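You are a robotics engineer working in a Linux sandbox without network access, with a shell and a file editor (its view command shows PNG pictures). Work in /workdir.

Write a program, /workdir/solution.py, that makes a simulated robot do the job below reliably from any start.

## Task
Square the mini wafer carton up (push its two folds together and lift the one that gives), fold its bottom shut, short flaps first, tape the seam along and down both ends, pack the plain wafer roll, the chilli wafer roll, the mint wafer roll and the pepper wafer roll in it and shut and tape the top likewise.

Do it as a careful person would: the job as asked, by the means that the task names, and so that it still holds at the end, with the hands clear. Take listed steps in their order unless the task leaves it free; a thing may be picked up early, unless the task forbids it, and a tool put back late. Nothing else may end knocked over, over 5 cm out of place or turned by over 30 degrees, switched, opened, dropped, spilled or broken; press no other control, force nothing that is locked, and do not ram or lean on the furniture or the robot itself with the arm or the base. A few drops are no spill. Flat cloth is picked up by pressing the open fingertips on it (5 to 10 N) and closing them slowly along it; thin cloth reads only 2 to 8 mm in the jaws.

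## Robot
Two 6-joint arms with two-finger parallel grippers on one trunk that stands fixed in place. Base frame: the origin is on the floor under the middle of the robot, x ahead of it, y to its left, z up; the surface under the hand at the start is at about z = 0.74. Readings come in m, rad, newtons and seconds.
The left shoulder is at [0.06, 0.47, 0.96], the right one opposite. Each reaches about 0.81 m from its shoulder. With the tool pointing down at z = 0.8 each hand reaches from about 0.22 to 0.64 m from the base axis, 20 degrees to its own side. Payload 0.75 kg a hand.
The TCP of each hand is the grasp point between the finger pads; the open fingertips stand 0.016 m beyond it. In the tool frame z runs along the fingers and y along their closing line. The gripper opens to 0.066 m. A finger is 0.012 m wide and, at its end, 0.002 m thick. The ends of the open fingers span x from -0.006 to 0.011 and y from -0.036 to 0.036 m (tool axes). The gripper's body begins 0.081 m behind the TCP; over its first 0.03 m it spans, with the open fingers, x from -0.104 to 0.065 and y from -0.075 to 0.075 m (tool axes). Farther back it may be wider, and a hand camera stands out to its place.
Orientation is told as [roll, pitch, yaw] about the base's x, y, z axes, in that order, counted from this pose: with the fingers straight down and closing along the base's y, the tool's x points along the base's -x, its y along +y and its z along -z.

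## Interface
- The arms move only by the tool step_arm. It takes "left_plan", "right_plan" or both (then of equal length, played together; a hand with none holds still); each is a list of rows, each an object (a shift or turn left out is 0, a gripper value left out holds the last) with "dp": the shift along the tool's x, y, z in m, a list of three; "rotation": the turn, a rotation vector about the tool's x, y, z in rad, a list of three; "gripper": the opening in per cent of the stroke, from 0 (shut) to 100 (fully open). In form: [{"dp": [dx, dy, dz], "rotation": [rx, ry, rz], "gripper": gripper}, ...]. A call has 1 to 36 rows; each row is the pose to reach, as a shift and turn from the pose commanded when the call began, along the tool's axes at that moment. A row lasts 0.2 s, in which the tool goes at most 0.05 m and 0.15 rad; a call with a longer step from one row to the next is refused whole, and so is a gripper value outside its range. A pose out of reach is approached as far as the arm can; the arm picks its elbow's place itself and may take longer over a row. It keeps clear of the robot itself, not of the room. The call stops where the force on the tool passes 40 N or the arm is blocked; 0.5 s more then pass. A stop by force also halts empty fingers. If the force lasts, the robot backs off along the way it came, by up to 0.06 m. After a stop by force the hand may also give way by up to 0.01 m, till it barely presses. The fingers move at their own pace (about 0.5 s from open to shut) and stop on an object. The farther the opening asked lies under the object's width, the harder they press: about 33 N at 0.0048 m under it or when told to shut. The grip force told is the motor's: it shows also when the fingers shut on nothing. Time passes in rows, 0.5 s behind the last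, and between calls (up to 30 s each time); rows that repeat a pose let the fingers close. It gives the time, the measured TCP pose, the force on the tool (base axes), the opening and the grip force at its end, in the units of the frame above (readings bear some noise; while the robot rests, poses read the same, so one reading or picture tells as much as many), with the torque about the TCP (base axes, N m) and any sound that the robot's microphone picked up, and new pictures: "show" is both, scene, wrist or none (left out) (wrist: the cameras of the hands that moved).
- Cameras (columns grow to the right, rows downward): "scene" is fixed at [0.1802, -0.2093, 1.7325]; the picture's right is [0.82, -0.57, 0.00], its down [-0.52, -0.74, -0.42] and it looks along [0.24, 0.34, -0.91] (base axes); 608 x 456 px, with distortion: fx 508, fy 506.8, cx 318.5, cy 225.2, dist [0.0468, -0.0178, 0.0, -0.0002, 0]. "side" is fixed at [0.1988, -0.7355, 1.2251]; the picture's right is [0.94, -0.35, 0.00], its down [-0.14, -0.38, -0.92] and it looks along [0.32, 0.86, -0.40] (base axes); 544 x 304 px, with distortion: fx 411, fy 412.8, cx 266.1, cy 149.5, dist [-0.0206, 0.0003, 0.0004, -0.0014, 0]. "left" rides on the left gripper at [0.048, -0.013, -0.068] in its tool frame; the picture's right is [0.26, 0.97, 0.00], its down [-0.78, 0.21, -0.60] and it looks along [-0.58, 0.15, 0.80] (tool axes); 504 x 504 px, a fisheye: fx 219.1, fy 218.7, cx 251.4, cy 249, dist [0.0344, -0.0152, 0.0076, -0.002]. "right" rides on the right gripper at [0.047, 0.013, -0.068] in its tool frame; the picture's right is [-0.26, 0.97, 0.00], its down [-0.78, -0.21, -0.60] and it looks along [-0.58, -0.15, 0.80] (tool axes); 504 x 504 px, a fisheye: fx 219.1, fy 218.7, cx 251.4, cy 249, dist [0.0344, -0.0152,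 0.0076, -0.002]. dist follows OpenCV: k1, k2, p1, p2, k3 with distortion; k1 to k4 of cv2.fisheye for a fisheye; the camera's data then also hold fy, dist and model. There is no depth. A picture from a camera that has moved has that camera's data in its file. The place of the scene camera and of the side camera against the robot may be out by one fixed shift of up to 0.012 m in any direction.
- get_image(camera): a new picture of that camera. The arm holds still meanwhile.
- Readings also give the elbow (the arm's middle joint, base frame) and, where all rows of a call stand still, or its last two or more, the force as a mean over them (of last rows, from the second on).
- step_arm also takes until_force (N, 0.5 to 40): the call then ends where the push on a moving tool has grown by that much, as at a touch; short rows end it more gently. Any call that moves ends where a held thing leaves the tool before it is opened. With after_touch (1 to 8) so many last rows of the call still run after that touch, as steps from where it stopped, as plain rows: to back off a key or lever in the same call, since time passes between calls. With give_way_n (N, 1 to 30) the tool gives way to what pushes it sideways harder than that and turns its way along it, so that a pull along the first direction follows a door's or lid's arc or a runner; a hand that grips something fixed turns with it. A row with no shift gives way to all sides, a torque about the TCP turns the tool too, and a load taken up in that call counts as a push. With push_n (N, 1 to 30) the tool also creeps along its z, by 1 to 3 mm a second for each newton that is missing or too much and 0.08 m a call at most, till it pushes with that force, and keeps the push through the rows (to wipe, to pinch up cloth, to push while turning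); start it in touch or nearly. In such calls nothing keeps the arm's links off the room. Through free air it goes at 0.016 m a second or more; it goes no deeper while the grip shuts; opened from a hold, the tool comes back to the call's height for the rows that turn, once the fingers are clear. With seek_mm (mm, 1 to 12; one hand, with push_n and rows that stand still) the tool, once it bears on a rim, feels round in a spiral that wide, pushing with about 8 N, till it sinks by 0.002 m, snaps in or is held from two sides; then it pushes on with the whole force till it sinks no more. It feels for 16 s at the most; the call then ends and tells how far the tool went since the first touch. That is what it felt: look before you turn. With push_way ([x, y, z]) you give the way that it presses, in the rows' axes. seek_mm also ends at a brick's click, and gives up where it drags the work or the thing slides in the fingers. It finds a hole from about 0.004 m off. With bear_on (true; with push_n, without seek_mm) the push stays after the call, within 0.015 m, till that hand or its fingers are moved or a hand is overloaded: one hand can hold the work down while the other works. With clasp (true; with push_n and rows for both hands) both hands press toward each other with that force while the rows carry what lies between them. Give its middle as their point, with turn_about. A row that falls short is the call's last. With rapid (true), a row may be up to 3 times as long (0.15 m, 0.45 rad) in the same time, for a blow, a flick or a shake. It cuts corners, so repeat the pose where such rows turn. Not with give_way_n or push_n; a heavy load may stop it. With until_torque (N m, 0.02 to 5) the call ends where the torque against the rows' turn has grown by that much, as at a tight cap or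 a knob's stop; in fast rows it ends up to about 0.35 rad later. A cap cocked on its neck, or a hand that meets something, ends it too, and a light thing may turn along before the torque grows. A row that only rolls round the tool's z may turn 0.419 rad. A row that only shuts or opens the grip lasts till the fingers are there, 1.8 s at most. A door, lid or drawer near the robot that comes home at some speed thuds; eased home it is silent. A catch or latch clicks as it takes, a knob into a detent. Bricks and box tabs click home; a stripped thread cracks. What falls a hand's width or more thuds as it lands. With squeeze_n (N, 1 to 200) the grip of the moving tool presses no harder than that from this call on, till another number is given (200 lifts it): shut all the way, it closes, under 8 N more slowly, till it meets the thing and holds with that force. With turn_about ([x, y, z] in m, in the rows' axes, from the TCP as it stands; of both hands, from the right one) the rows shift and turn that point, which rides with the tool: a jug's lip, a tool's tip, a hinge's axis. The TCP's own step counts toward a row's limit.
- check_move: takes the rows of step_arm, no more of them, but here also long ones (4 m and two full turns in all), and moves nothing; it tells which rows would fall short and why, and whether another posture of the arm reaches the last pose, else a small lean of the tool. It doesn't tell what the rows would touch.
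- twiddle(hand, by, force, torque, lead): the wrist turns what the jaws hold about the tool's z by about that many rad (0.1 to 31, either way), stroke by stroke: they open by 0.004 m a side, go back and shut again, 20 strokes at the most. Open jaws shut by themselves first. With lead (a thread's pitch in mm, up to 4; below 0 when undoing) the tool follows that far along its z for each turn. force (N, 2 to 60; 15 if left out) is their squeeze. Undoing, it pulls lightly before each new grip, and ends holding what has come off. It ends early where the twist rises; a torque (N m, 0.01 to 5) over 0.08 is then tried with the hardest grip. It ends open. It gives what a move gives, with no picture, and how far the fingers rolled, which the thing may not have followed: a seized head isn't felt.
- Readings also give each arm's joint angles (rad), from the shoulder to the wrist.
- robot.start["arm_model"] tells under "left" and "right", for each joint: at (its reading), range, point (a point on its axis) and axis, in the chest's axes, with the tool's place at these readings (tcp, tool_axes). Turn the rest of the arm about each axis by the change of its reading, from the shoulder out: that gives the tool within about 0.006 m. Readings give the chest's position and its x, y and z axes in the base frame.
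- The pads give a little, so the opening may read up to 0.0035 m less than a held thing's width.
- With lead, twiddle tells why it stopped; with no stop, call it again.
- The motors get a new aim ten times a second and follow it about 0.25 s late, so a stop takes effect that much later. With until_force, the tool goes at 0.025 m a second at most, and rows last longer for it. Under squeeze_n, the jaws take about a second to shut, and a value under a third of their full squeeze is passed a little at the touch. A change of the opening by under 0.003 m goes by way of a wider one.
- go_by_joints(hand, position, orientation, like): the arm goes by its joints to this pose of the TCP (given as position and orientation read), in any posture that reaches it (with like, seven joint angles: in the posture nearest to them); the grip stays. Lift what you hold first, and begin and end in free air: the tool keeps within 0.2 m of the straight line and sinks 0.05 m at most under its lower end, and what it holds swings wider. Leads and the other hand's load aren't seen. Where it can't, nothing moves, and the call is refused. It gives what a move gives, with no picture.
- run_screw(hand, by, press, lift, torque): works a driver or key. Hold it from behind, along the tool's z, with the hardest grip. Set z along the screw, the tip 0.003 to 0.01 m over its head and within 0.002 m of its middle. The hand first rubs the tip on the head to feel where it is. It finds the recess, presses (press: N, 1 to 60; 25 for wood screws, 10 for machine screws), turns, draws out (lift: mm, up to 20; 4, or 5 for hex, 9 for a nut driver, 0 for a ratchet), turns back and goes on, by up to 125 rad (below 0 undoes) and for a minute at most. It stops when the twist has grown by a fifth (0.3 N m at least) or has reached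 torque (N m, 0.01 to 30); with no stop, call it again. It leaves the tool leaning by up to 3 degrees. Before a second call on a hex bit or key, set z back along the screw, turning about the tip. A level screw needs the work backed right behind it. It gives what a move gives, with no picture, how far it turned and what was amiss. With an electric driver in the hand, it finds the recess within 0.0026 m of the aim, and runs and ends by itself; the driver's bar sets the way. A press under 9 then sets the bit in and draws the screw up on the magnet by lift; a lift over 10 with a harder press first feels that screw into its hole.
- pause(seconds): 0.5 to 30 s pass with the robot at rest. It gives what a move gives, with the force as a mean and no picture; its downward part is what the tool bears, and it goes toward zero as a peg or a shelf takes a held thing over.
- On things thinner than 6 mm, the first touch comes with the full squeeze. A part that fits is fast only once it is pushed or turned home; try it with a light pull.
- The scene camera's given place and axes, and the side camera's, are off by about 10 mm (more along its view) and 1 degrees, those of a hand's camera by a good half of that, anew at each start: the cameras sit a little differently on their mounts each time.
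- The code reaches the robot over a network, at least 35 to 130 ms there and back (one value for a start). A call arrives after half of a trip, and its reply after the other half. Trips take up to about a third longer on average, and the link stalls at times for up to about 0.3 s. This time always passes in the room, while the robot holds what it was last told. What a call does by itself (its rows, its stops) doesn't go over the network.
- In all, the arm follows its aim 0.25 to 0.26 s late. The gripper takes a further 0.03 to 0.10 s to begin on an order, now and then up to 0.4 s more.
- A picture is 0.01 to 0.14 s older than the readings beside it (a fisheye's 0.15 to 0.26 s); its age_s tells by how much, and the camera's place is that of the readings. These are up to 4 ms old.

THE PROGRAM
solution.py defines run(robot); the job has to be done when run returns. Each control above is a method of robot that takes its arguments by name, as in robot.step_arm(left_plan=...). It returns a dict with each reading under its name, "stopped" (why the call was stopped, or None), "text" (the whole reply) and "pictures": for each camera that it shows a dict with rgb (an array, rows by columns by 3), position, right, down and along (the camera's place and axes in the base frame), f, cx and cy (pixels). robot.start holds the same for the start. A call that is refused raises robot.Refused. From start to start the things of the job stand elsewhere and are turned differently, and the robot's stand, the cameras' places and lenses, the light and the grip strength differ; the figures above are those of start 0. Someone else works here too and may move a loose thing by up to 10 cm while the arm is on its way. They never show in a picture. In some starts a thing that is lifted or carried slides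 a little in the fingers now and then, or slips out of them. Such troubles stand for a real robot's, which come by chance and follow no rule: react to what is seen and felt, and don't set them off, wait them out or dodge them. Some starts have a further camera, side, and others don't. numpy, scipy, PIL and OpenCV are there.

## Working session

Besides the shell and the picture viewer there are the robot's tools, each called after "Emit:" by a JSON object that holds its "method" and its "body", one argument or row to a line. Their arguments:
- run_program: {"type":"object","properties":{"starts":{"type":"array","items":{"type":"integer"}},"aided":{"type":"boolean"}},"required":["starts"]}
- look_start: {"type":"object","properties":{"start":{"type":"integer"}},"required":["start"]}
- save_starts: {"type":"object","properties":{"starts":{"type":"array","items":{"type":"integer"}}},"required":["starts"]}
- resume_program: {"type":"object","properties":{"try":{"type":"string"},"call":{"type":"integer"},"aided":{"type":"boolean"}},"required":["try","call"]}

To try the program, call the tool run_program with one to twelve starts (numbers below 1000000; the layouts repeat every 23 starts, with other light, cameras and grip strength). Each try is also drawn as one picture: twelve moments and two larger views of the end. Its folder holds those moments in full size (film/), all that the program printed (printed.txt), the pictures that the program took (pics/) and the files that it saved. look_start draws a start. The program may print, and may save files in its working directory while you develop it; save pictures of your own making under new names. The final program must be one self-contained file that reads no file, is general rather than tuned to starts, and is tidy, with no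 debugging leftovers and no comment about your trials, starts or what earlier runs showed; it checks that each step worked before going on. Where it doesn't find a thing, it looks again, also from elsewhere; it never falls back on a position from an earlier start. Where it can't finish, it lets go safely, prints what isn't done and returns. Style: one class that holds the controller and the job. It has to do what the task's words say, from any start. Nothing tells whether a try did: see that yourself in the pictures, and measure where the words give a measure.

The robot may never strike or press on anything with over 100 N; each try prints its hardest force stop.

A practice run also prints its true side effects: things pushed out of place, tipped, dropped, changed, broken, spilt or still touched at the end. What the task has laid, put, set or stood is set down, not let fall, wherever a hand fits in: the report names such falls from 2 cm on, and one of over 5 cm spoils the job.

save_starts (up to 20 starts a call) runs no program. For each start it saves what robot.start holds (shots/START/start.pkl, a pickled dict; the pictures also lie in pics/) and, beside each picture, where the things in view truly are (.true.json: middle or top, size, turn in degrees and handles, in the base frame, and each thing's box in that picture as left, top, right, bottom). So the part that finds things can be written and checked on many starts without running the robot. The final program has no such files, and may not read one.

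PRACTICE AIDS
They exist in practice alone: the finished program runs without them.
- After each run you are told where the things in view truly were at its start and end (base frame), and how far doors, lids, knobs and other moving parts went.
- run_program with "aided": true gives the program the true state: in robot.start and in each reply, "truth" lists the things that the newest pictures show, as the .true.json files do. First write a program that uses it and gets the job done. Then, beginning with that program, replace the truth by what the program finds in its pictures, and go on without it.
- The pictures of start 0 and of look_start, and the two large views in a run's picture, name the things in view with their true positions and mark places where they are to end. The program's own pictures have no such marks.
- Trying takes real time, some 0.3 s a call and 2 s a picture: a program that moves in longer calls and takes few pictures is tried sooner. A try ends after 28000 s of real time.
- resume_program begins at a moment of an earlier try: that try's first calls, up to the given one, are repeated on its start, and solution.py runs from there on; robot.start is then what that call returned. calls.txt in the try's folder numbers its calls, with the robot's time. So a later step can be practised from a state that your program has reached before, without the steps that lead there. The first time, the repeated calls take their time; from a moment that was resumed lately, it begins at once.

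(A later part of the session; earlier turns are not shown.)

```bash
cd /workdir; cat src/4_square.py src/8_job.py
```

```text
    # ------------------------------------------------------------------ squaring the carton up

    def fold_row(self, hand, box, out=0.0, up=0.0):
        """Leaning fingertips `out` from a fold and `up` over the table; they straddle a fold that has already risen."""
        outward, risen = heading(box['yaw']) * SIDE[hand], hand == 'right' and box['shear'] > FLAT
        spot = np.array([box['x'], box['y'], TABLE + 0.0015 + up]) \
            + outward * ((LENGTH + WIDTH * cos(box['shear'])) / 2 + 0.003 + out)
        axes = frame(-outward * sin(23) - Z * cos(23), heading(box['yaw'] + 90))
        return tip_at(spot + (Z * (WIDTH * sin(box['shear']) - 0.004) - outward * 0.008) * risen, axes,
                      0.0185 if risen else 0.003)

    def fold_room(self, box):
        """How far hands at the flat carton's folds keep from the other things."""
        return self.room(np.vstack([hand_outline(self.fold_row(hand, box, 0.012)) for hand in HANDS]))

    def slide_room(self, start, end):
        """How far the flat carton keeps from the other things as it slides from one place to another."""
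        rim = np.array([(u, v) for u in np.linspace(-0.193, 0.193, 21) for v in np.linspace(-0.115, 0.115, 13)
                        if abs(u) > 0.19 or abs(v) > 0.11])
        points = []
        for share in np.linspace(0.2, 1, 5):
            x, y, yaw = (start[key] + (end[key] - start[key]) * share for key in ('x', 'y', 'yaw'))
            points.append((x, y, TABLE) + rim @ [heading(yaw), heading(yaw + 90)])
        return self.room(np.vstack(points))

    def squaring_site(self):
        """The best place for squaring the flat carton up."""
        def merit(site):
            return (min(self.fold_room(site), 0.015) + min(self.slide_room(self.box, site), 0.012)
                    - 0.04 * abs(site['x'] - 0.365) - 0.01 * abs(site['y'] + 0.04) - 0.0001 * abs(site['yaw'] - 90))

        return max(({**self.box, 'x': x, 'y': y, 'yaw': yaw} for x in np.arange(0.335, 0.4, 0.015)
                    for y in np.arange(-0.1, 0.03, 0.008) for yaw in (85, 90, 95)), key=merit)

    def placed_well(self):
        return (abs(self.box['x'] - 0.365) < 0.045 and abs(self.box['yaw'] - 90) < 10
                and self.fold_room(self.box) > min(0.004, self.fold_room(self.squaring_site()) - 0.005))

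    def slide_flat(self):
        """Slide the flat carton, under a fingertip of each hand, to where there is room at both folds."""
        def row(hand, x, y, yaw, height):
            outward = heading(yaw) * SIDE[hand]
            axes = frame(-outward * sin(10) - Z * cos(10), heading(yaw + 90))
            return tip_at(np.array([x, y, TABLE + 0.009 + height]) + outward * 0.13, axes, 0)

        self.approach_box(lambda hand: row(hand, self.box['x'], self.box['y'], self.box['yaw'], 0.1))
        site = self.squaring_site()
        start, end = ([box[key] for key in ('x', 'y', 'yaw')] for box in (self.box, site))
        self.expect(site, {})
        self.sweep(row, [start + [0.1], start + [0.015], start + [0]], 4)
        self.press(dict.fromkeys(HANDS, -Z * 7))
        self.sweep(row, [start + [0], end + [0]], 16, hold=2)
        self.release(dict.fromkeys(HANDS, Z * 0.08))
        self.find_box()

    def square_up(self):
        """Push the folds together, lift the one that gives, and bend the walls well past square."""
        self.approach_box(lambda hand: self.fold_row(hand, self.box, 0.008, 0.1))
        box, along, flat = self.box, heading(self.box['yaw']), self.box['shear'] < FLAT
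        corner = np.array([box['x'], box['y'], TABLE + CARD]) \
            + along * ((LENGTH + WIDTH * cos(box['shear'])) / 2 + 0.008)
        axes = self.aim['right'][1]

        def fold(angle):
            return corner - along * (LENGTH + WIDTH * cos(angle)) + Z * WIDTH * sin(angle)

        def arc(*angles):
            gaps = [0.003 + 0.0155 * round(2 * ramp(angle, 40, 70)) / 2 if flat else 0.0185 for angle in angles]
            return [tip_at(fold(angle) + axes[:, 1] * (-gap / 2 if flat else 0.005), axes, gap)
                    for angle, gap in zip(angles, gaps)]

        def spread():
            return np.linalg.norm(self.tip('left') - self.tip('right'))

        up = (0.0075, 0.0095, 0.0055)[self.squarings % 3] if flat else 0.004
        self.squarings += 1
        self.expect(*({'shear': angle, **dict(zip('xy', (corner + fold(angle)) / 2))} for angle in (83, 45)), {})
        self.move({hand: self.fold_row(hand, box, 0.008, 0.02) for hand in HANDS})
        self.move({'left': self.fold_row('left', box, 0.008, 0.001), 'right': self.fold_row('right', box, 0.008, up)},
                  speed=0.005, push={'left': -Z * 6})
        self.move({'right': self.fold_row('right', box, -0.01, up)}, speed=0.004)
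        self.press({'left': -along * 4 - Z * 2, 'right': along * (14 if flat else 2)})
        if flat:
            self.check('pressed')
            before = spread()
            self.shift({'right': Z * 0.028 + along * 0.003}, speed=0.004)
            self.move({'right': arc(21, 30)}, speed=0.008, push={'right': unit(corner - fold(30)) * 12}, hold=2)
            self.note('spread', before - spread())
            self.check('lifted')
            if spread() > before - 0.005:
                self.move({'right': self.fold_row('right', box, -0.005, up)}, speed=0.008, push={'right': along * 6})
                raise RuntimeError('the fold does not give')
        self.move({'right': arc(*np.arange(72, 35 if flat else box['shear'], -10.4)[::-1])}, speed=0.012, rise=4,
                  push={'right': unit(corner - fold(60)) * 10})
        self.check('72')
        self.press({'right': along * 8 - Z * 22})
        self.release({'left': along * 0.05 + Z * 0.11})
        self.move({'right': arc(84, 96)}, speed=0.012, push={'right': along * 3 - Z * 22})
        self.move({'right': arc(106, 112)}, speed=0.012, push={'right': along * 2 - Z * 12})
        for angle in (117, 122, 128, 134):
            self.move({'right': arc(angle)}, speed=0.006, hold=2)
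            if self.tip('right')[2] < fold(126)[2]:
                break
        self.call('pause', seconds=6)
        self.check('122')
        self.move({'right': arc(115, 105, 95, 82)}, speed=0.015, push={'right': 0 * Z}, rise=1)
        self.release({'right': Z * 0.06 - along * 0.06})
        self.find_box()

    def clasp_row(self, hand, x, y, z, yaw, roll, slope, out=0.001):
        """A shut fingertip on an end wall: `roll` turns the hand about its fingers, which point down by `slope`."""
        along = heading(yaw)
        inward = -along * SIDE[hand]
        axes = turn(np.cross(Z, inward), slope) @ turn(along, roll) @ frame(inward, Z)
        return tip_at(np.array([x, y, z]) - inward * (END + out), axes, 0)

    def clasp(self, up):
        """Take the carton between a fingertip of each hand, `up` over its middle. Gives the key of that clasp."""
        def key(higher):
            return *(self.box_frame(self.box)[0] + Z * (up + higher)), self.box['yaw'], -90, 25

        self.approach_box(lambda hand: self.clasp_row(hand, *key(0.07), 0.07))
        self.sweep(self.clasp_row, [(*key(0.07), 0.07), (*key(0.005), 0.025), (*key(0), 0.001)], 5)
        self.press({hand: -heading(self.box['yaw']) * SIDE[hand] * 10 for hand in HANDS})
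        return key(0)

    def carry(self, keys, rows, **options):
        """Move the clasped carton, having felt that it is between the fingertips."""
        if np.linalg.norm(self.tip('left') - self.tip('right')) < 2 * END - 0.01:
            raise RuntimeError('the carton is not between the fingertips')
        self.sweep(self.clasp_row, keys, rows, push={'left': -Y * 10, 'right': Y * 10}, **options)

    def unclasp(self):
        self.release({hand: Y * SIDE[hand] * 0.025 + Z * 0.005 for hand in HANDS}, speed=0.01)
        self.shift({hand: Y * SIDE[hand] * 0.04 + Z * 0.09 for hand in HANDS})

    def stand_up(self):
        """Stand the squared carton with its bottom flaps up."""
        (x, y), z, start = CLOSING_SITE, TABLE + LONG_HINGE + FLAP, self.clasp(0.015)
        lifted, turned = (x, y, TABLE + 0.17, 90, -90, 12), (x + 0.015, y, TABLE + 0.16, 90, 0, 12)
        self.expect({'x': x, 'y': y, 'z': z, 'yaw': 90, 'roll': 90}, {})
        self.carry([start, (*start[:2], TABLE + 0.13, start[3], -90, 18), lifted], 5)
        self.carry([lifted, turned], 15)
        self.check('turned')
        self.carry([turned, (x + 0.015, y, z - 0.002, 90, 0, 20)], 8, hold=2)
        self.unclasp()
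        self.find_box()

    def turn_over(self):
        """Stand the carton on its taped bottom."""
        self.centre_box()
        (x, y), z, start = PACKING_SITE, TABLE + LONG_HINGE + CARD / 2, self.clasp(-0.02)
        lifted, turned = ((*start[:2], TABLE + 0.16, 90, roll, 12) for roll in (-90, 90))
        self.expect({'x': x, 'y': y, 'yaw': 90})
        self.carry([start, lifted], 7)
        self.carry([lifted, turned], 30)
        self.check('turned')
        self.carry([turned, (x, y, z + 0.035, 90, 90, 30), (x, y, z + 0.016, 90, 90, 40)], 7, hold=2)
        self.check('down')
        self.unclasp()
        self.find_box()

    def turned_over(self):
        """Tell from the tape's ends on which face the carton stands; its outline is the same either way."""
        if self.box['lower'] == 0:
            ends = self.find_tape(self.tape_ends(self.top()[2] - 0.025), self.tape_ends(TABLE + 0.025))
            if ends is None:
                raise RuntimeError('the carton stands on neither face')
            if ends == 1:
                self.box.update(z=TABLE + LONG_HINGE + CARD / 2, lower=90, **dict.fromkeys(FLAPS, 0))
                self.long_flaps_set = False
                self.find_box()
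        return self.box['lower'] == 90


    # ------------------------------------------------------------------ the job

    def retreat(self):
        """Stop pressing, draw the hands back into free air, and put back what they hold."""
        for hand in HANDS:
            if self.holding(hand):
                with contextlib.suppress(RuntimeError):
                    self.grip(hand, 0)
                if self.gap(hand) < 0.012:
                    self.let_go(hand, 0)
            position, axes = self.aim[hand]
            for shift in (Z * 0.02 - axes[:, 2] * 0.02 * (not self.holding(hand)), Z * max(0.01, 0.95 - position[2])):
                with contextlib.suppress(RuntimeError):
                    self.release({hand: shift})
        for hand in HANDS:
            if self.holding(hand):
                self.set_down(hand)
            self.travel({hand: self.rest_pose(hand, STROKE)})

    def set_down(self, hand):
        method, way = self.put_down[hand]
        getattr(self, method)(way)

    def achieve(self, task, step, done, tries):
        """Repeat a step until its result is seen; after trouble, draw back and look at the carton again."""
        trouble = None
        for attempt in range(tries + 1):
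            try:
                if trouble:
                    self.retreat()
                    if self.box:
                        self.find_box()
                trouble = None
                if done():
                    self.mark(task)
                    return True
                if attempt < tries:
                    step()
            except RuntimeError as error:
                trouble = error
                print(f'Trouble while trying to {task}: {trouble}.')
        self.mark(task)
        return False

    def erect(self):
        """The next step from a flat carton to one that stands square."""
        if self.box['shear'] > 77:
            self.stand_up()
        elif self.box['shear'] > FLAT or self.placed_well():
            self.square_up()
        else:
            self.slide_flat()

    def stands_at(self, x, y, yaw):
        return math.hypot(self.box['x'] - x, self.box['y'] - y) < 0.015 and abs(self.box['yaw'] - yaw) < 4

    def bring_to(self, site):
        """Slide the carton to a site; a loaded one that stays behind is pinched harder."""
        for attempt in range(4):
            if self.stands_at(*site):
                return
            self.turn_box(*site, 0.01 if attempt and self.packed else 0.002)
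        raise RuntimeError('the carton does not go where it is turned to')

    def centre_box(self, site=CLOSING_SITE, least_y=-0.09):
        """Bring a carton that has strayed out of the hands' reach back to a site."""
        if abs(self.box['x'] - site[0]) > 0.035 or not least_y < self.box['y'] < 0.05 or abs(self.box['yaw'] - 90) > 12:
            self.bring_to((*site, 90))

    def tape(self, face):
        """The next step toward a taped seam: put a dropped gun back, lay a strip of tape, or look at that strip."""
        if self.gun_taken:
            self.recover_gun()
        elif not self.strip_laid:
            if not self.long_flaps_set:
                self.shut_flaps()
            self.bring_to(TAPING_SITE)
            self.take_gun()
            self.tape_seam()
            self.set_down('right')
            self.find_box()
        else:
            self.bring_to(TURNING_SITE)
            if self.find_tape(self.tape_run()) is not None:
                self.taped.add(face)
                self.strips = 0
            self.strip_laid = False

    def stages(self):
        """For each stage of the job: its name, its step, the test of its result and how often it may be tried."""
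        def closing(face):
            return [(f'fold the short {face} flaps', self.crease_short_flaps,
                     lambda: min(self.box['left'], self.box['right']) > 40, 3),
                    (f'fold the long {face} flaps', self.shut_flaps, lambda: self.long_flaps_set, 5),
                    (f'tape the {face}', lambda: self.tape(face), lambda: face in self.taped, 16)]

        def packing(name):
            return f'pack the {name} roll', lambda: self.pack(name), lambda: name in self.see_packed(), 6

        return [('find the things', lambda: self.survey(self.calibrate()), lambda: len(self.rolls) == len(ROLLS), 3),
                ('square the carton up', self.erect, lambda: self.box['roll'] == 90, 10),
                *closing('bottom'),
                ('turn the carton over', self.turn_over, self.turned_over, 3),
                *map(packing, ROLLS),
                *closing('top')]

    def work(self):
        stages = self.stages()
        while stages and self.achieve(*stages[0]):
            stages.pop(0)
        with contextlib.suppress(RuntimeError):
            self.retreat()
        left = ', '.join(task for task, *_ in stages)
        print(f'Not done: {left}.' if left else 'The carton is packed and taped.')


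def run(robot):
    CartonJob(robot).work()
```

```bash
cd /workdir; cat src/6_tape.py
```

```text
    # ------------------------------------------------------------------ taping

    def lift_row(self, gun, angle, up=0.0, gap=None):
        """The hand over the gun's handle, `angle` along the arc on which the gun's nose stays on the table.
        It is turned against the handle as far as the wrist's range asks."""
        origin, axes = self.gun_frame(gun)

        def pose(yaw, angle):
            arc = (heading(yaw) * (1 - cos(angle)) + Z * sin(angle)) * 0.2
            return origin + axes[:, 0] * GUN_GRASP + arc + Z * (up - 0.003), frame(-Z, heading(yaw))

        yaw = next((yaw for yaw in gun['yaw'] - np.arange(30)
                    if self.leeway('right', [pose(yaw, 0), pose(yaw, 50)]) > 0.04), gun['yaw'])
        return *pose(yaw, angle), gap

    def find_gun(self):
        """Look for the gun. Where someone else has moved it, that is its place from now on."""
        last, (origin, axes) = self.gun, self.gun_frame(self.gun)
        self.gun = self.search('right', 'tape gun', self.fit_gun, origin + axes[:, 0] * 0.05)
        if not self.gun_taken and self.gun_astray(last, 0.022, 10):
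            self.gun_place = self.gun

    def gun_astray(self, place, shift=0.033, swing=22):
        """Whether the gun's middle lies more than `shift` from a place, or is turned by more than `swing`."""
        poses = [(origin + axes[:, 0] * GUN_MIDDLE, axes) for origin, axes in map(self.gun_frame, (self.gun, place))]
        return bool((np.array(distance(*poses)) > (shift, math.radians(swing))).any())

    def grasp_gun(self, row, squeeze):
        """Shut the right hand on the handle at a row, having seen from above that the gun still lies there."""
        position, axes, _ = row
        self.travel({'right': (position + Z * 0.12, axes, STROKE)})
        seen, fitting = self.fit([self.snap('right')], self.lying_gun, self.gun, {'x': 0.02, 'y': 0.02, 'yaw': 5})
        moved = distance(self.gun_frame(seen), self.gun_frame(self.gun))[0]
        self.note('gun', moved, fitting)
        if fitting < 0.7 or moved > 0.01:
            raise RuntimeError('the gun has moved')
        self.move({'right': (position + Z * 0.06, axes, None)})
        self.move({'right': row}, speed=0.01, hold=2, until_force=14)
        self.grip('right', 0, squeeze_n=squeeze)
        if not 0.016 < self.gap('right') < 0.03:
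            self.let_go('right', STROKE)
            raise RuntimeError('the handle is not between the fingers')
        self.gun_taken = True

    def lay_gun(self, rows):
        """Lay the held gun in its place along some rows, and see that it lies there."""
        self.travel({'right': (rows[0][0] + Z * 0.07, *rows[0][1:])})
        self.move({'right': rows}, speed=0.012, push={'right': 0 * Z}, hold=2)
        self.let_go('right', 0.05)
        self.gun = self.gun_place
        self.shift({'right': Z * 0.14})
        self.find_gun()
        self.gun_taken = self.gun_astray(self.gun_place)

    def tail_row(self, gun, way, lean=0, angle=0, up=0.0):
        """The hand round the gun's tail, `angle` along the arc on which the gun's nose stays on the table.
        It faces one `way` or the other, and its fingers `lean` toward the nose."""
        (origin, axes), ahead = self.gun_frame(gun), heading(gun['yaw'])
        return (origin - axes[:, 0] * 0.038 + (ahead * (1 - cos(angle)) + Z * sin(angle)) * 0.28 + Z * up,
                frame(ahead * sin(lean) - Z * cos(lean), ahead * way), None)

    def tail_rows(self, way, lean):
        """Rows that draw the gun up by its tail until it hangs, and rows that lay it in its place the right side up."""
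        start, upright = self.tail_row(self.gun, way, lean), self.tail_row(self.gun, way, up=0.32)
        out = self.wrist('right', upright) * [1, 1, 0]
        hanging = upright[0] + unit(out) * np.clip(np.linalg.norm(out), 0.27, 0.44) - out, upright[1]
        return ([start] + [(*pose, None) for pose in between(start, hanging, 8)],
                [self.tail_row(self.gun_place, -way if self.gun['roll'] else way, min(32, angle * 0.55), angle, 0.012)
                 for angle in range(80, -1, -10)])

    def make_way(self):
        """Find the dropped gun, and slide the carton aside if the gun lies by it or does not show."""
        try:
            self.find_gun()
        except RuntimeError:
            self.bring_to(ASIDE_SITES[0])
        else:
            handle = self.lying_gun(self.gun)[0][0]
            if self.apart(self.box, handle) > 0.11:
                return
            self.bring_to(max(ASIDE_SITES, key=lambda site: self.apart(
                {**self.box, **dict(zip(('x', 'y', 'yaw'), site))}, handle)))
        self.find_gun()

    def recover_gun(self):
        """Take a dropped gun up by its tail, let it hang, and lay it in its place again."""
        def merit(option):
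            up, down = self.tail_rows(*option)
            room = min(self.clearance('right', row)[[1, 2, 4]].min() for row in up)
            return min(room, 0.02) + 0.1 * min(self.leeway('right', up), self.leeway('right', down), 0.1) \
                - 0.0001 * abs(option[1])

        self.make_way()
        if not self.gun_astray(self.gun_place):
            self.gun_taken = False
            return
        options = sorted(((way, lean) for way in (1, -1) for lean in range(-45, 46, 15)), key=merit, reverse=True)
        up, down = self.tail_rows(*next((option for option in options
                                         if self.allowed('right', self.tail_rows(*option)[0][::-4])), options[0]))
        self.grasp_gun(up[0], 12)
        self.load['right'] = slab(Z * 0.15, X * 0.05, Y * 0.06, Z * 0.13)
        self.put_down['right'] = 'lay_gun', down
        self.move({'right': up}, speed=0.012, push={'right': Z * GUN_WEIGHT}, hold=4)
        self.check('hanging')
        self.grip('right', 0, squeeze_n=200)
        self.lay_gun(down)

    def hold_gun(self, held):
        origin, axes = self.gun_frame(held)
        self.held = held
        self.load['right'] = np.vstack([part[::3] for part, _ in self.gun_parts(held)] + [origin + axes @ ROLLER])

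    def see_held_gun(self, give=1):
        """Measure how the gun sits in the right hand's fingers, which it may pry open by about `give` degrees."""
        if not 0.016 < self.gap('right') < 0.032:
            raise RuntimeError('the gun is not in the hand')
        shot = self.snap('right')
        position, axes = forward('right', shot['q'] + self.offset['right'])

        def parts(gun):
            return [(position + part @ axes.T, colour) for part, colour in self.gun_parts(gun)[1:]]

        held, fitting = self.fit([shot], parts, self.held, {
            'x': 0.01, 'z': 0.01, 'pitch': 8, 'y': 0.002, 'yaw': give, 'roll': give})
        self.hold_gun(held)
        self.note('held', fitting, *self.load['right'][-1], self.held['pitch'], self.held['yaw'], self.held['roll'])
        if fitting < 0.7 or self.held['pitch'] > (-42 if give == 1 else -25):
            raise RuntimeError('the gun does not sit well in the hand')

    def take_gun(self):
        """Grasp the handle and lift it, so that the gun swings in the fingers until its tail meets the hand."""
        self.find_gun()
        self.put_down['right'] = 'lay_gun', [self.lift_row(self.gun_place, angle) for angle in range(50, -1, -10)]
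        self.grasp_gun(self.lift_row(self.gun, 0), 18)
        self.hold_gun(dict(x=-GUN_GRASP * cos(51), y=0, z=-GUN_GRASP * sin(51), yaw=0, pitch=-51, roll=180))
        self.move({'right': [self.lift_row(self.gun, angle) for angle in range(10, 51, 10)]}, speed=0.015,
                  push={'right': Z * GUN_WEIGHT})
        self.grip('right', 0, squeeze_n=200)
        self.move({'right': self.lift_row(self.gun, 50, 0.08)}, hold=2)
        self.see_held_gun()

    def top(self):
        return self.box_frame(self.box)[0] + Z * (LONG_HINGE + CARD / 2)

    def roller_row(self, along, up, lean, twist=0, skew=0):
        """The row that has the gun's roller `along` the seam and `up` over the top, with the handle leaning ahead
        and `skew` to the seam. `twist` turns the wrist on, to make up for the give of the wrist and the fingers."""
        ahead, way = heading(self.box['yaw']), heading(self.box['yaw'] + skew)
        nose, roll = -Z * cos(lean) - way * sin(lean), Z * sin(lean) - way * cos(lean)
        origin, held = self.gun_frame(self.held)
        axes = np.column_stack([nose, roll, np.cross(nose, roll)]) @ held.T
        return (self.top() + ahead * along + Z * up - axes @ (origin + held @ ROLLER),
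                axes @ about_z(math.radians(twist)), None)

    def roll_tape(self, keys, push=0, speed=0.008):
        """Take the roller through some (along, up, lean, twist). Gives how many rips of tape were heard."""
        before = self.sounds.count('rip')
        self.move({'right': [self.roller_row(*key) for key in keys]}, speed, 0.05, rise=3,
                  push={'right': Z * GUN_WEIGHT + push})
        return self.sounds.count('rip') - before

    def hold_seam(self):
        """Press both long flaps shut with the left hand, a fingertip on each."""
        ahead = heading(self.box['yaw'])

        def row(hand, angle, up):
            return tip_at(self.top() + ahead * 0.04 + Z * (0.055 * cos(angle) + up),
                          frame(-ahead * sin(35) - Z * cos(35), -Z), WIDTH - 0.002 - 0.11 * sin(angle))

        self.approach_box(lambda hand: row(hand, 50, 0.06), ['left'])
        self.sweep(row, [(50, 0.06), (50, 0.008)], 4, ['left'])
        self.sweep(row, [(50, 0.008), (60, 0.005), (72, 0.003), (90, 0.002)], 2, ['left'], push={'left': -Z * 12})
        self.press({'left': -Z * 14})
        self.feel_shut('left')

    def hold_edge(self):
        """Hold the carton down at its far edge, out of the gun's way."""
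        ahead, far = heading(self.box['yaw']), heading(self.box['yaw'] - 90)
        axes, spot = frame(-heading(80) * sin(50) - Z * cos(50), Z), self.top() + far * 0.058
        self.release({'left': Z * 0.05 + ahead * 0.02})
        self.move({'left': (self.aim['left'][0] + Y * 0.08 + Z * 0.03, self.aim['left'][1], 0)})
        self.move({'left': [tip_at(spot + Z * 0.05 + (far + ahead) * 0.03, axes), tip_at(spot + Z * 0.02, axes)]})
        self.move({'left': tip_at(spot + Z * 0.004, axes)}, speed=0.004, push={'left': -Z * 14})

    def tape_first_end(self):
        """Press the roller on the right end wall, harder until the tape rips off the roll, and roll it down and up.
        Tells whether tape was drawn on the way down."""
        push, wall, passes = heading(self.box['yaw']) * 5, END + ROLLER_RADIUS, []

        def press(twist, up):
            return self.roll_tape([(twist / 5000 - wall, up, -18, twist)], push, 0.004)

        self.roll_tape([(-wall - 0.03, 0.03, -15), (-wall - 0.015, -0.01, -18)], speed=0.015)
        for twist in range(3, 22, 3):
            if passes or press(twist, -0.01):
                press(twist + 2, -0.023)
                passes.append(press(twist + 2, -0.045))
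                if passes[-1] or len(passes) > 3:
                    break
        self.note('first', twist, passes)
        if not passes:
            raise RuntimeError('the tape does not take on the first end')
        press(twist + 2, -0.002)
        self.roll_tape([(-wall - 0.012, 0.03, -8), (0.008 - END, 0.028, 8)], speed=0.006)
        return any(passes)

    def tape_along(self):
        """Roll along the seam; half way, the left hand makes way for the gun."""
        self.see_held_gun()
        rips = self.roll_tape([(0.008 - END, ROLLER_RADIUS, 8)], -Z * 6, 0.004)
        rips += self.roll_tape([(-0.015, ROLLER_RADIUS, 3)], -Z * 6)
        self.hold_edge()
        rips += self.roll_tape([(0.03, ROLLER_RADIUS, 11), (END - 0.003, ROLLER_RADIUS, 14)], -Z * 6)
        self.note('along', rips)
        return rips > 3

    def tape_last_end(self):
        """Press the roller on the left end wall and roll it down. The gun yields in the fingers, so it is looked at
        and aimed anew for each harder press. Tells whether tape was drawn on the way down."""
        push, wall, passes = -heading(self.box['yaw']) * 5, END + ROLLER_RADIUS, []

        def press(harder, *heights):
            return self.roll_tape([(wall - 0.002 - 0.001 * harder, up, 64 - 3 * ramp(-up, 0.046, 0.058), -5 - harder, 3)
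                                   for up in heights], push, 0.004)

        def roll_down(harder):
            rips = press(harder, -0.026, -0.046)
            self.see_held_gun(8)
            position, axes = self.pose('right')
            short = (position + axes @ self.load['right'][-1] - self.top())[2] + 0.045
            self.note('short', short)
            self.check('down')
            return rips + (press(harder, -0.05 - min(short, 0.01)) if short > 0 else 0)

        self.roll_tape([(END + 0.005, 0.027, 20), (wall + 0.008, 0.02, 55, 0, 3), (wall + 0.012, -0.012, 64, 0, 3)])
        for harder in range(9):
            ripped = press(harder, -0.024 if passes else -0.014)
            self.see_held_gun(8)
            if ripped or passes:
                passes.append(roll_down(harder))
                self.check('end')
                if passes[-1] or len(passes) > 2:
                    break
        self.note('last', harder, passes, self.gap('right'), self.clearance('right', self.pose('right'))[1])
        return any(passes)

    def cut_tape(self):
        """Draw the gun away from the left end wall until the tape snaps."""
        wall, before = END + ROLLER_RADIUS, self.sounds.count('snap')
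        self.roll_tape([(wall + 0.015, -0.042, 57), (wall + 0.05, -0.03, 45)])
        for out, up, lean in ((0.07, -0.02, 38), (0.08, -0.005, 33), (0.09, 0.02, 30), (0.09, 0.05, 25)):
            self.roll_tape([(wall + out, up, lean)])
            if self.sounds.count('snap') > before:
                break
        self.note('rips', 'snap', self.sounds.count('snap') - before, out, up)
        self.roll_tape([(wall + 0.06, 0.07, 20)], speed=0.02)

    def tape_seam(self):
        """Draw one strip up the right end, along the seam and down the left end, and cut it."""
        self.travel({'right': self.roller_row(-END - 0.065, 0.06, -5)})
        self.hold_seam()
        self.expect(dict.fromkeys(FLAPS, 90), {})
        self.see_held_gun()
        laid = [self.tape_first_end(), self.tape_along()]
        unstrained = self.held
        laid.append(self.tape_last_end())
        self.strips += 1
        self.strip_laid = all(laid) or self.strips > 2
        self.hold_gun({**self.held, 'yaw': unstrained['yaw'], 'roll': unstrained['roll'], 'y': unstrained['y']})
        self.cut_tape()
        self.release({'left': Y * 0.05 + Z * 0.08})
        self.travel({'left': self.rest_pose('left', STROKE)})
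        self.roll_tape([(0.05, 0.08, 10), (-END - 0.015, 0.07, 0)], speed=0.03)

    def tape_ends(self, height):
        """A spot in the middle of each end wall: its place, the way the tape runs there and the hands that see it."""
        middle = np.array([self.box['x'], self.box['y'], height])
        return [(middle + heading(self.box['yaw']) * SIDE[hand] * END, Z, [hand]) for hand in HANDS]

    def tape_run(self):
        """Spots all along the seam and down both ends; rather than go on adding strips, shorter ends will do."""
        along, top = heading(self.box['yaw']), self.top()
        return ([(top + along * run, along, HANDS) for run in np.linspace(-0.108, 0.108, 9)]
                + self.tape_ends(top[2] - 0.014) + self.tape_ends(top[2] - (0.03 if self.strips > 2 else 0.048)))

    def find_tape(self, *runs):
        """The number of the first run of spots that shows tape at every spot, or None."""
        across = heading(self.box['yaw'] - 90)

        def shows(shot, spot, way):
            points = self.grid(spot - across * 0.056 - way * 0.004, across * 0.002, way * 0.002, 57, 5)
            tints = np.diff(np.log(self.sample(shot, points) + 8.0), axis=-1)
            middle, *sides = (np.median(tints[:, first:first + 11], axis=(0, 1)) for first in (23, 0, 46))
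            return np.linalg.norm(sides - middle, axis=1).min() > 0.05

        for lean, bearing in ((60, -15), (50, 10), (66, -35)):
            shots = self.look(HANDS, self.box_frame(self.box)[0], 0.32, lean, bearing)
            runs = [[(spot, way, hands) for spot, way, hands in run
                     if not any(shows(shot, spot, way) for shot in shots if shot['hand'] in hands)] for run in runs]
            self.note('bare', [[np.round((spot - self.top()) * 1000).tolist() for spot, *_ in run] for run in runs])
            if [] in runs:
                return runs.index([])
        return None
```

```bash
cd /workdir; cat src/3_find.py
```

```text
    # ------------------------------------------------------------------ finding the things

    @staticmethod
    def box_frame(box):
        """The carton's middle and its axes: along it, from its near to its far wall, and toward its lower flaps."""
        along = heading(box['yaw'])
        across = turn(along, box['roll']) @ Z
        height = box['z'] if box['roll'] else TABLE + CARD + WIDTH / 2 * sin(box['shear'])
        return np.array([box['x'], box['y'], height]), np.column_stack([along, across, np.cross(along, across)])

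    def box_walls(self, box):
        """For each wall: its middle, the way along it and the way out of the carton."""
        centre, axes = self.box_frame(box)
        along, slant = axes[:, 0], axes[:, 1] * sin(box['shear']) - axes[:, 0] * cos(box['shear'])
        walls = {}
        for name, reach, edge in (('near', -slant * WIDTH, along), ('far', slant * WIDTH, along),
                                  ('left', along * LENGTH, slant), ('right', -along * LENGTH, slant)):
            out = unit(reach - edge * (reach @ edge))
            walls[name] = centre + (reach + out * CARD) / 2, edge, out
        return walls

    def box_slabs(self, box):
        down, slabs = self.box_frame(box)[1][:, 2], []
        for name, (middle, edge, out) in self.box_walls(box).items():
            half, hinge = (WIDTH / 2, SHORT_HINGE) if name in HANDS else (LENGTH / 2, LONG_HINGE)
            slabs.append(slab(middle, edge * half, out * CARD / 2, down * hinge))
            for way, angle in ((-down, box[name]), (down, box['lower'])):
                flap = way * cos(angle) - out * sin(angle)
                slabs.append(slab(middle + way * hinge + flap * FLAP / 2, edge * (half - 0.003), flap * FLAP / 2,
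                                  np.cross(edge, flap) * CARD / 2))
        return slabs

    def apart(self, box, points):
        """How far some points keep from the block that a carton takes up."""
        centre, axes = self.box_frame(box)
        corners, local = (np.vstack(self.box_slabs(box)) - centre) @ axes, (points - centre) @ axes
        return np.maximum(corners.min(axis=0) - local, local - corners.max(axis=0)).max(axis=1).min()

    @staticmethod
    def gun_frame(gun):
        """The middle of the gun's handle and its axes: toward the nose, toward the roll and along the roll's axle."""
        axes = turn(Z, gun['yaw']) @ turn(Y, gun['pitch']) @ turn(X, gun['roll'])
        return np.array([gun['x'], gun['y'], gun['z']]), axes

    def gun_parts(self, gun, parts=GUN_PARTS):
        origin, axes = self.gun_frame(gun)
        return [(origin + part @ axes.T, colour) for part, colour in parts]

    def lying_gun(self, gun):
        return self.gun_parts(gun, GUN_PARTS + GUN_BACK if gun['roll'] else GUN_PARTS)

    def tints(self, shot, points):
        """Hue and saturation at a grid of points, and where the picture is light enough to tell them."""
        rgb = self.sample(shot, points)
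        red, yellow = np.moveaxis(-np.diff(np.log(rgb + 8.0), axis=-1) - self.white[shot['hand']], -1, 0)
        saturation = np.hypot(red, yellow)
        lit = (rgb.max(axis=-1) > np.where(saturation > 0.2, 20, 52)).astype(np.uint8)
        lit = cv2.erode(cv2.dilate(lit, np.ones((3, 3), np.uint8)), np.ones((5, 5), np.uint8))
        return np.degrees(np.arctan2(yellow, red)), saturation, lit

    def shares(self, shot, points, colours):
        """How much of each colour a grid of points shows, and where no other thing is in the way."""
        hue, saturation, lit = self.tints(shot, points)
        shares = []
        for colour in colours:
            low, high, pale, full = COLOURS[colour]
            shares.append(((hue - low) % 360 < high - low) * ramp(saturation, pale, full))
        shares = np.stack(shares, axis=-1).astype(np.float32)
        foreign = ((saturation > 0.3) & (shares.max(axis=-1) == 0)).astype(np.uint8)
        return shares, lit * (1 - cv2.dilate(foreign, np.ones((3, 3), np.uint8))).astype(np.float32)

    def fit(self, shots, parts_of, guess, spread, sizes=(60, 120, 240), needed=0.05):
        """Fit a model's outline to the shots. `parts_of(state)` lists convex parts with their colours, and `spread`
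        tells how far the free entries of the state may be off. Gives the state and the share of the outline that fits,
        which counts for less unless one shot shows the `needed` share of that outline."""
        state, names = dict(guess), list(spread)
        prior = np.array([spread[name] for name in names])
        colours = sorted({colour for _, colour in parts_of(state) if colour})

        def corners(candidate):
            return np.vstack([part for part, _ in parts_of(candidate)])

        def smooth(image):
            return cv2.GaussianBlur(image, (0, 0), 1.6).reshape(*image.shape[:2], -1)

        def mended(image):
            block = np.ones((len(image) // 100 * 2 + 1,) * 2)
            return cv2.morphologyEx(image, cv2.MORPH_CLOSE, block).reshape(image.shape)

        def drawn(candidate, place, axes, focal, size):
            canvas = np.zeros((3 * size, 3 * size, 3), np.uint8)
            for part, colour in sorted(parts_of(candidate),
                                       key=lambda p: -np.linalg.norm(p[0].mean(axis=0) - place) if p[1] else 0):
                local = (part - place) @ axes
                spots = (local[:, :2] / np.maximum(local[:, 2:], 0.03) * focal + size / 2) * 3 + 1
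                cv2.fillConvexPoly(canvas, cv2.convexHull(np.round(spots * 16).astype(np.int32)),
                                   [255 * (colour == other) for other in colours], shift=4)
            small = cv2.resize(mended(canvas), (size, size), interpolation=cv2.INTER_AREA)
            return smooth(small[..., :len(colours)].astype(np.float32) / 255)

        for size in sizes:
            points = corners(state)
            centre = (points.max(axis=0) + points.min(axis=0)) / 2
            radius = np.linalg.norm(points - centre, axis=1).max() * (1.1 + 20 / size)
            nudges = [2 * radius / size / np.abs(corners({**state, name: state[name] + 1e-4}) - points).max() * 1e-4
                      for name in names]
            views = []
            for shot in shots:
                place = self.camera(shot)[0]
                axes, focal = frame(centre - place, X), size / 2 * np.linalg.norm(centre - place) / radius
                fine = 480 // size
                step = axes[:, :2].T / focal / fine
                rays = self.grid(place + axes[:, 2] - step.sum(axis=0) * (240 + (fine - 1) / 2), *step, 480, 480)
                shares, known = self.shares(shot, rays, colours)
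                shares, known = (cv2.resize(image, (size, size), interpolation=cv2.INTER_AREA)
                                 for image in (mended(shares) * known[..., None], known))
                known = smooth(known)
                views.append(((place, axes, focal, size), smooth(shares) / (known + 1e-3), ramp(known, 0.6, 0.95)))
            for _ in range(6):
                normal = np.diag(np.append(prior, 0.5) ** -2)
                slope = np.append([guess[name] - state[name] for name in names] / prior ** 2, 0)
                fitting = shown = covered = 1e-9
                for view, seen, known in views:
                    model = drawn(state, *view)
                    band = (model > 0.03) & (model < 0.97)
                    miss, edge = (seen - model)[band], (model * (1 - model))[band]
                    columns = [((drawn({**state, name: state[name] + nudge}, *view)
                                 - drawn({**state, name: state[name] - nudge}, *view)) / (2 * nudge))[band]
                               for name, nudge in zip(names, nudges)] + [edge]
                    weight = (known * (0.02 + smooth(seen * (1 - seen))))[band] / (1 + (miss / 0.35) ** 2)
                    columns = np.array(columns)
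                    normal += columns * weight @ columns.T * 20
                    slope += columns @ (weight * miss) * 20
                    outline = np.broadcast_to(known, band.shape)[band] * (edge > 0.2)
                    fitting, shown = fitting + outline @ (np.abs(miss) < 0.45), shown + outline.sum()
                    covered = max(covered, outline.sum() / (1 + (edge > 0.2).sum()))
                steps = np.linalg.solve(normal, slope)[:-1] / nudges
                for name, nudge, change in zip(names, nudges, np.clip(steps, -3, 3)):
                    state[name] += change * nudge
                if np.abs(steps).max() < 0.1:
                    break
        return state, fitting / shown * min(1, covered / needed)

    def patch(self, shots, colour, size, near, radius):
        """The middle and heading of the patch of a colour that best fits `size` on the level of `near`, or None."""
        count = int(radius * 1000)
        points = self.grid(near - (X + Y) * radius, X * 0.002, Y * 0.002, count, count)
        found, seen = 0, 1e-6
        for shot in shots:
            toward = self.camera(shot)[0] - points
            weight = self.tints(shot, points)[2] * (toward[..., 2] / np.linalg.norm(toward, axis=-1)) ** 8
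            found, seen = found + self.shares(shot, points, [colour])[0][..., 0] * weight, seen + weight
        mask = cv2.medianBlur((found / seen > 0.5).astype(np.uint8), 3)
        pieces = cv2.findContours(mask, cv2.RETR_EXTERNAL, cv2.CHAIN_APPROX_SIMPLE)[0]
        pieces = sorted((piece for piece in pieces if cv2.contourArea(piece) > 20), key=cv2.contourArea, reverse=True)
        best, least = None, 0.03
        for group in pieces[:6]:
            for piece in pieces:
                joined = np.vstack([group, piece])
                if (np.sort(cv2.minAreaRect(joined)[1])[::-1] * 0.002 < np.array(size) + 0.015).all():
                    group = joined
            middle, sides, angle = cv2.minAreaRect(group)
            misfit = np.linalg.norm(np.sort(sides)[::-1] * 0.002 - size)
            if misfit < least:
                least = misfit
                best = points[0, 0] + np.append(middle, 0) * 0.002, (angle + 90 * (sides[1] > sides[0])) % 180
        return best

    def box_parts(self, box):
        return [(corners, 'card') for corners in self.box_slabs(box)]

    def fit_box(self, shots, guesses):
        """The carton as it fits the shots from one of the guesses, or from beside them; None if nothing fits."""
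        best, most = None, 0.74
        for shift in [0 * X] + [heading(angle) * 0.07 for angle in range(0, 360, 60)]:
            for guess in guesses:
                spread = {'x': 0.05, 'y': 0.05, 'yaw': 15}
                if guess['lower'] == 0 and guess['shear'] > 10:
                    spread['shear'] = 15
                spread.update({flap: 15 for flap in ('near', 'far') if 10 < guess[flap] < 90})
                guess = {**guess, 'x': guess['x'] + shift[0], 'y': guess['y'] + shift[1]}
                box, fitting = self.fit(shots, self.box_parts, guess, spread)
                if fitting > most:
                    best, most = box, fitting
            if most > 0.82:
                break
        return best

    def expect(self, *changes):
        """Note what may become of the carton, the likeliest first."""
        self.outcomes = [{**self.box, **change} for change in changes]

    def find_box(self, hands=HANDS):
        """Look at the carton, and tell which of the expected outcomes has come about."""
        hands, guesses = [hand for hand in hands if not self.holding(hand)], self.outcomes or [self.box]
        self.box = guesses[0]
        for bearing, reach in ((0, 0.34), (25, 0.38), (-25, 0.38)):
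            box = self.fit_box(self.look(hands, self.box_frame(self.box)[0], reach, 35, bearing), guesses)
            if box:
                self.box, self.outcomes = box, []
                return
        raise RuntimeError('the carton is not to be made out')

    def approach_box(self, row_of, hands=HANDS):
        """Bring the hands to `row_of(hand)` by the carton, and see from there that it has not been moved: it has to
        show where it is known to be, or just as it showed before it was found anew."""
        eyes = [hand for hand in hands if not self.holding(hand)] or [hand for hand in HANDS if hand not in hands]
        shown, fitted = self.box, 1
        for _ in range(4):
            self.travel({hand: row_of(hand) for hand in hands})
            box, fitting = self.fit([self.snap(hand) for hand in eyes], self.box_parts, self.box,
                                    {'x': 0.02, 'y': 0.02, 'yaw': 5})
            moved = min(np.abs(np.vstack(self.box_slabs(box)) - np.vstack(self.box_slabs(other))).max()
                        for other in (self.box, shown))
            self.note('approach', moved, fitting)
            if moved < 0.013 and fitting > min(0.7, fitted - 0.05):
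                return
            shown, fitted, site = box, fitting, [self.box[key] for key in ('x', 'y', 'yaw')]
            self.find_box()
            if any(map(self.holding, HANDS)) and not self.stands_at(*site):
                break
        raise RuntimeError('the carton does not stay in its place')

    def fit_gun(self, shots, near):
        """The gun as it lies on the table, either side up, or None."""
        handle = self.patch(shots, 'red', (0.126, 0.033), np.array([*near[:2], TABLE + 0.035]), 0.33)
        if not handle:
            return None
        (x, y, _), yaw = handle
        spread = {'x': 0.02, 'y': 0.02, 'yaw': 8}
        guesses = [dict(x=x, y=y, z=TABLE + z, yaw=(yaw + back + 180) % 360 - 180, pitch=pitch, roll=roll)
                   for back in (0, 180) for z, pitch, roll in ((0.029, 0, 0), (0.021, -4, 180))]
        fits = [self.fit(shots, self.lying_gun, guess, spread, (60, 120), 0.7) for guess in guesses]
        gun, fitting = self.fit(shots, self.lying_gun, max(fits, key=lambda fit: fit[1])[0], spread, (240,), 0.7)
        self.note('fit_gun', fitting, gun['x'], gun['y'], gun['yaw'], gun['roll'])
        return gun if fitting > 0.75 else None

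    def fit_roll(self, shots, name, near, radius=0.3):
        return self.patch(shots, name, (0.102, 0.052), np.array([*near[:2], TABLE + ROLL_RADIUS]), radius)

    def search(self, hand, name, finder, near, shots=()):
        """What `finder(shots, spot)` finds in the given shots or, failing that, in new ones from round a spot."""
        found, inward = shots and finder(shots, near), -Y * SIDE[hand]
        for shift in (0 * X, X * 0.08, -X * 0.08, inward * 0.13, -inward * 0.1, X * 0.17, -X * 0.15, inward * 0.26):
            found = found or finder(self.look([hand], near + shift, 0.33 if shift.any() else 0.25, 10), near + shift)
        if not found:
            raise RuntimeError(f'the {name} is nowhere to be seen')
        return found

    def find_roll(self, name, near, shots):
        self.rolls[name] = self.search('left', f'{name} roll', lambda s, spot: self.fit_roll(s, name, spot),
                                       near, shots)

    def survey(self, shots):
        """Find the flat carton, the gun and the rolls."""
        middle, right, left = (np.array([0.42, y, TABLE + 0.012]) for y in (0, -0.36, 0.3))
        label, yaw = self.search('right', 'carton', lambda s, spot: self.patch(s, 'label', (0.235, 0.07), spot, 0.33),
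                                 middle, shots)
        x, y, _ = label + heading(yaw) * WIDTH / 2
        self.box = dict(x=x, y=y, z=TABLE, yaw=yaw, roll=0, shear=2, lower=0, **dict.fromkeys(FLAPS, 0))
        self.gun = self.gun_place = self.search('right', 'tape gun', self.fit_gun, right, shots)
        for name in ROLLS:
            self.find_roll(name, left, shots)
        self.find_box()

    def room(self, points, but=None):
        """How far points keep from the gun and from the rolls on the table, `but` one."""
        bars = [(middle - heading(yaw) * 0.033, middle + heading(yaw) * 0.033, 0.029, 0.05)
                for name, (middle, yaw) in self.rolls.items() if name != but and name not in self.packed]
        origin, axes = self.gun_frame(self.gun)
        bars += [(origin + axes[:, :2] @ a, origin + axes[:, :2] @ b, radius, height) for a, b, radius, height in (
            ((-0.058, 0), (0.07, 0), 0.013, 0.046), ((0.124, 0.028), (0.126, 0.028), 0.054, 0.058),
            ((0.17, 0), (0.229, -0.031), 0.02, 0.056))]
        least = np.inf
        for start, end, radius, height in bars:
            offsets, run = (points - start)[:, :2], (end - start)[:2]
            aside = np.linalg.norm(offsets - np.outer(np.clip(offsets @ run / (run @ run), 0, 1), run), axis=1)
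            least = min(least, np.maximum(aside - radius, points[:, 2] - TABLE - height).min())
        return least
```

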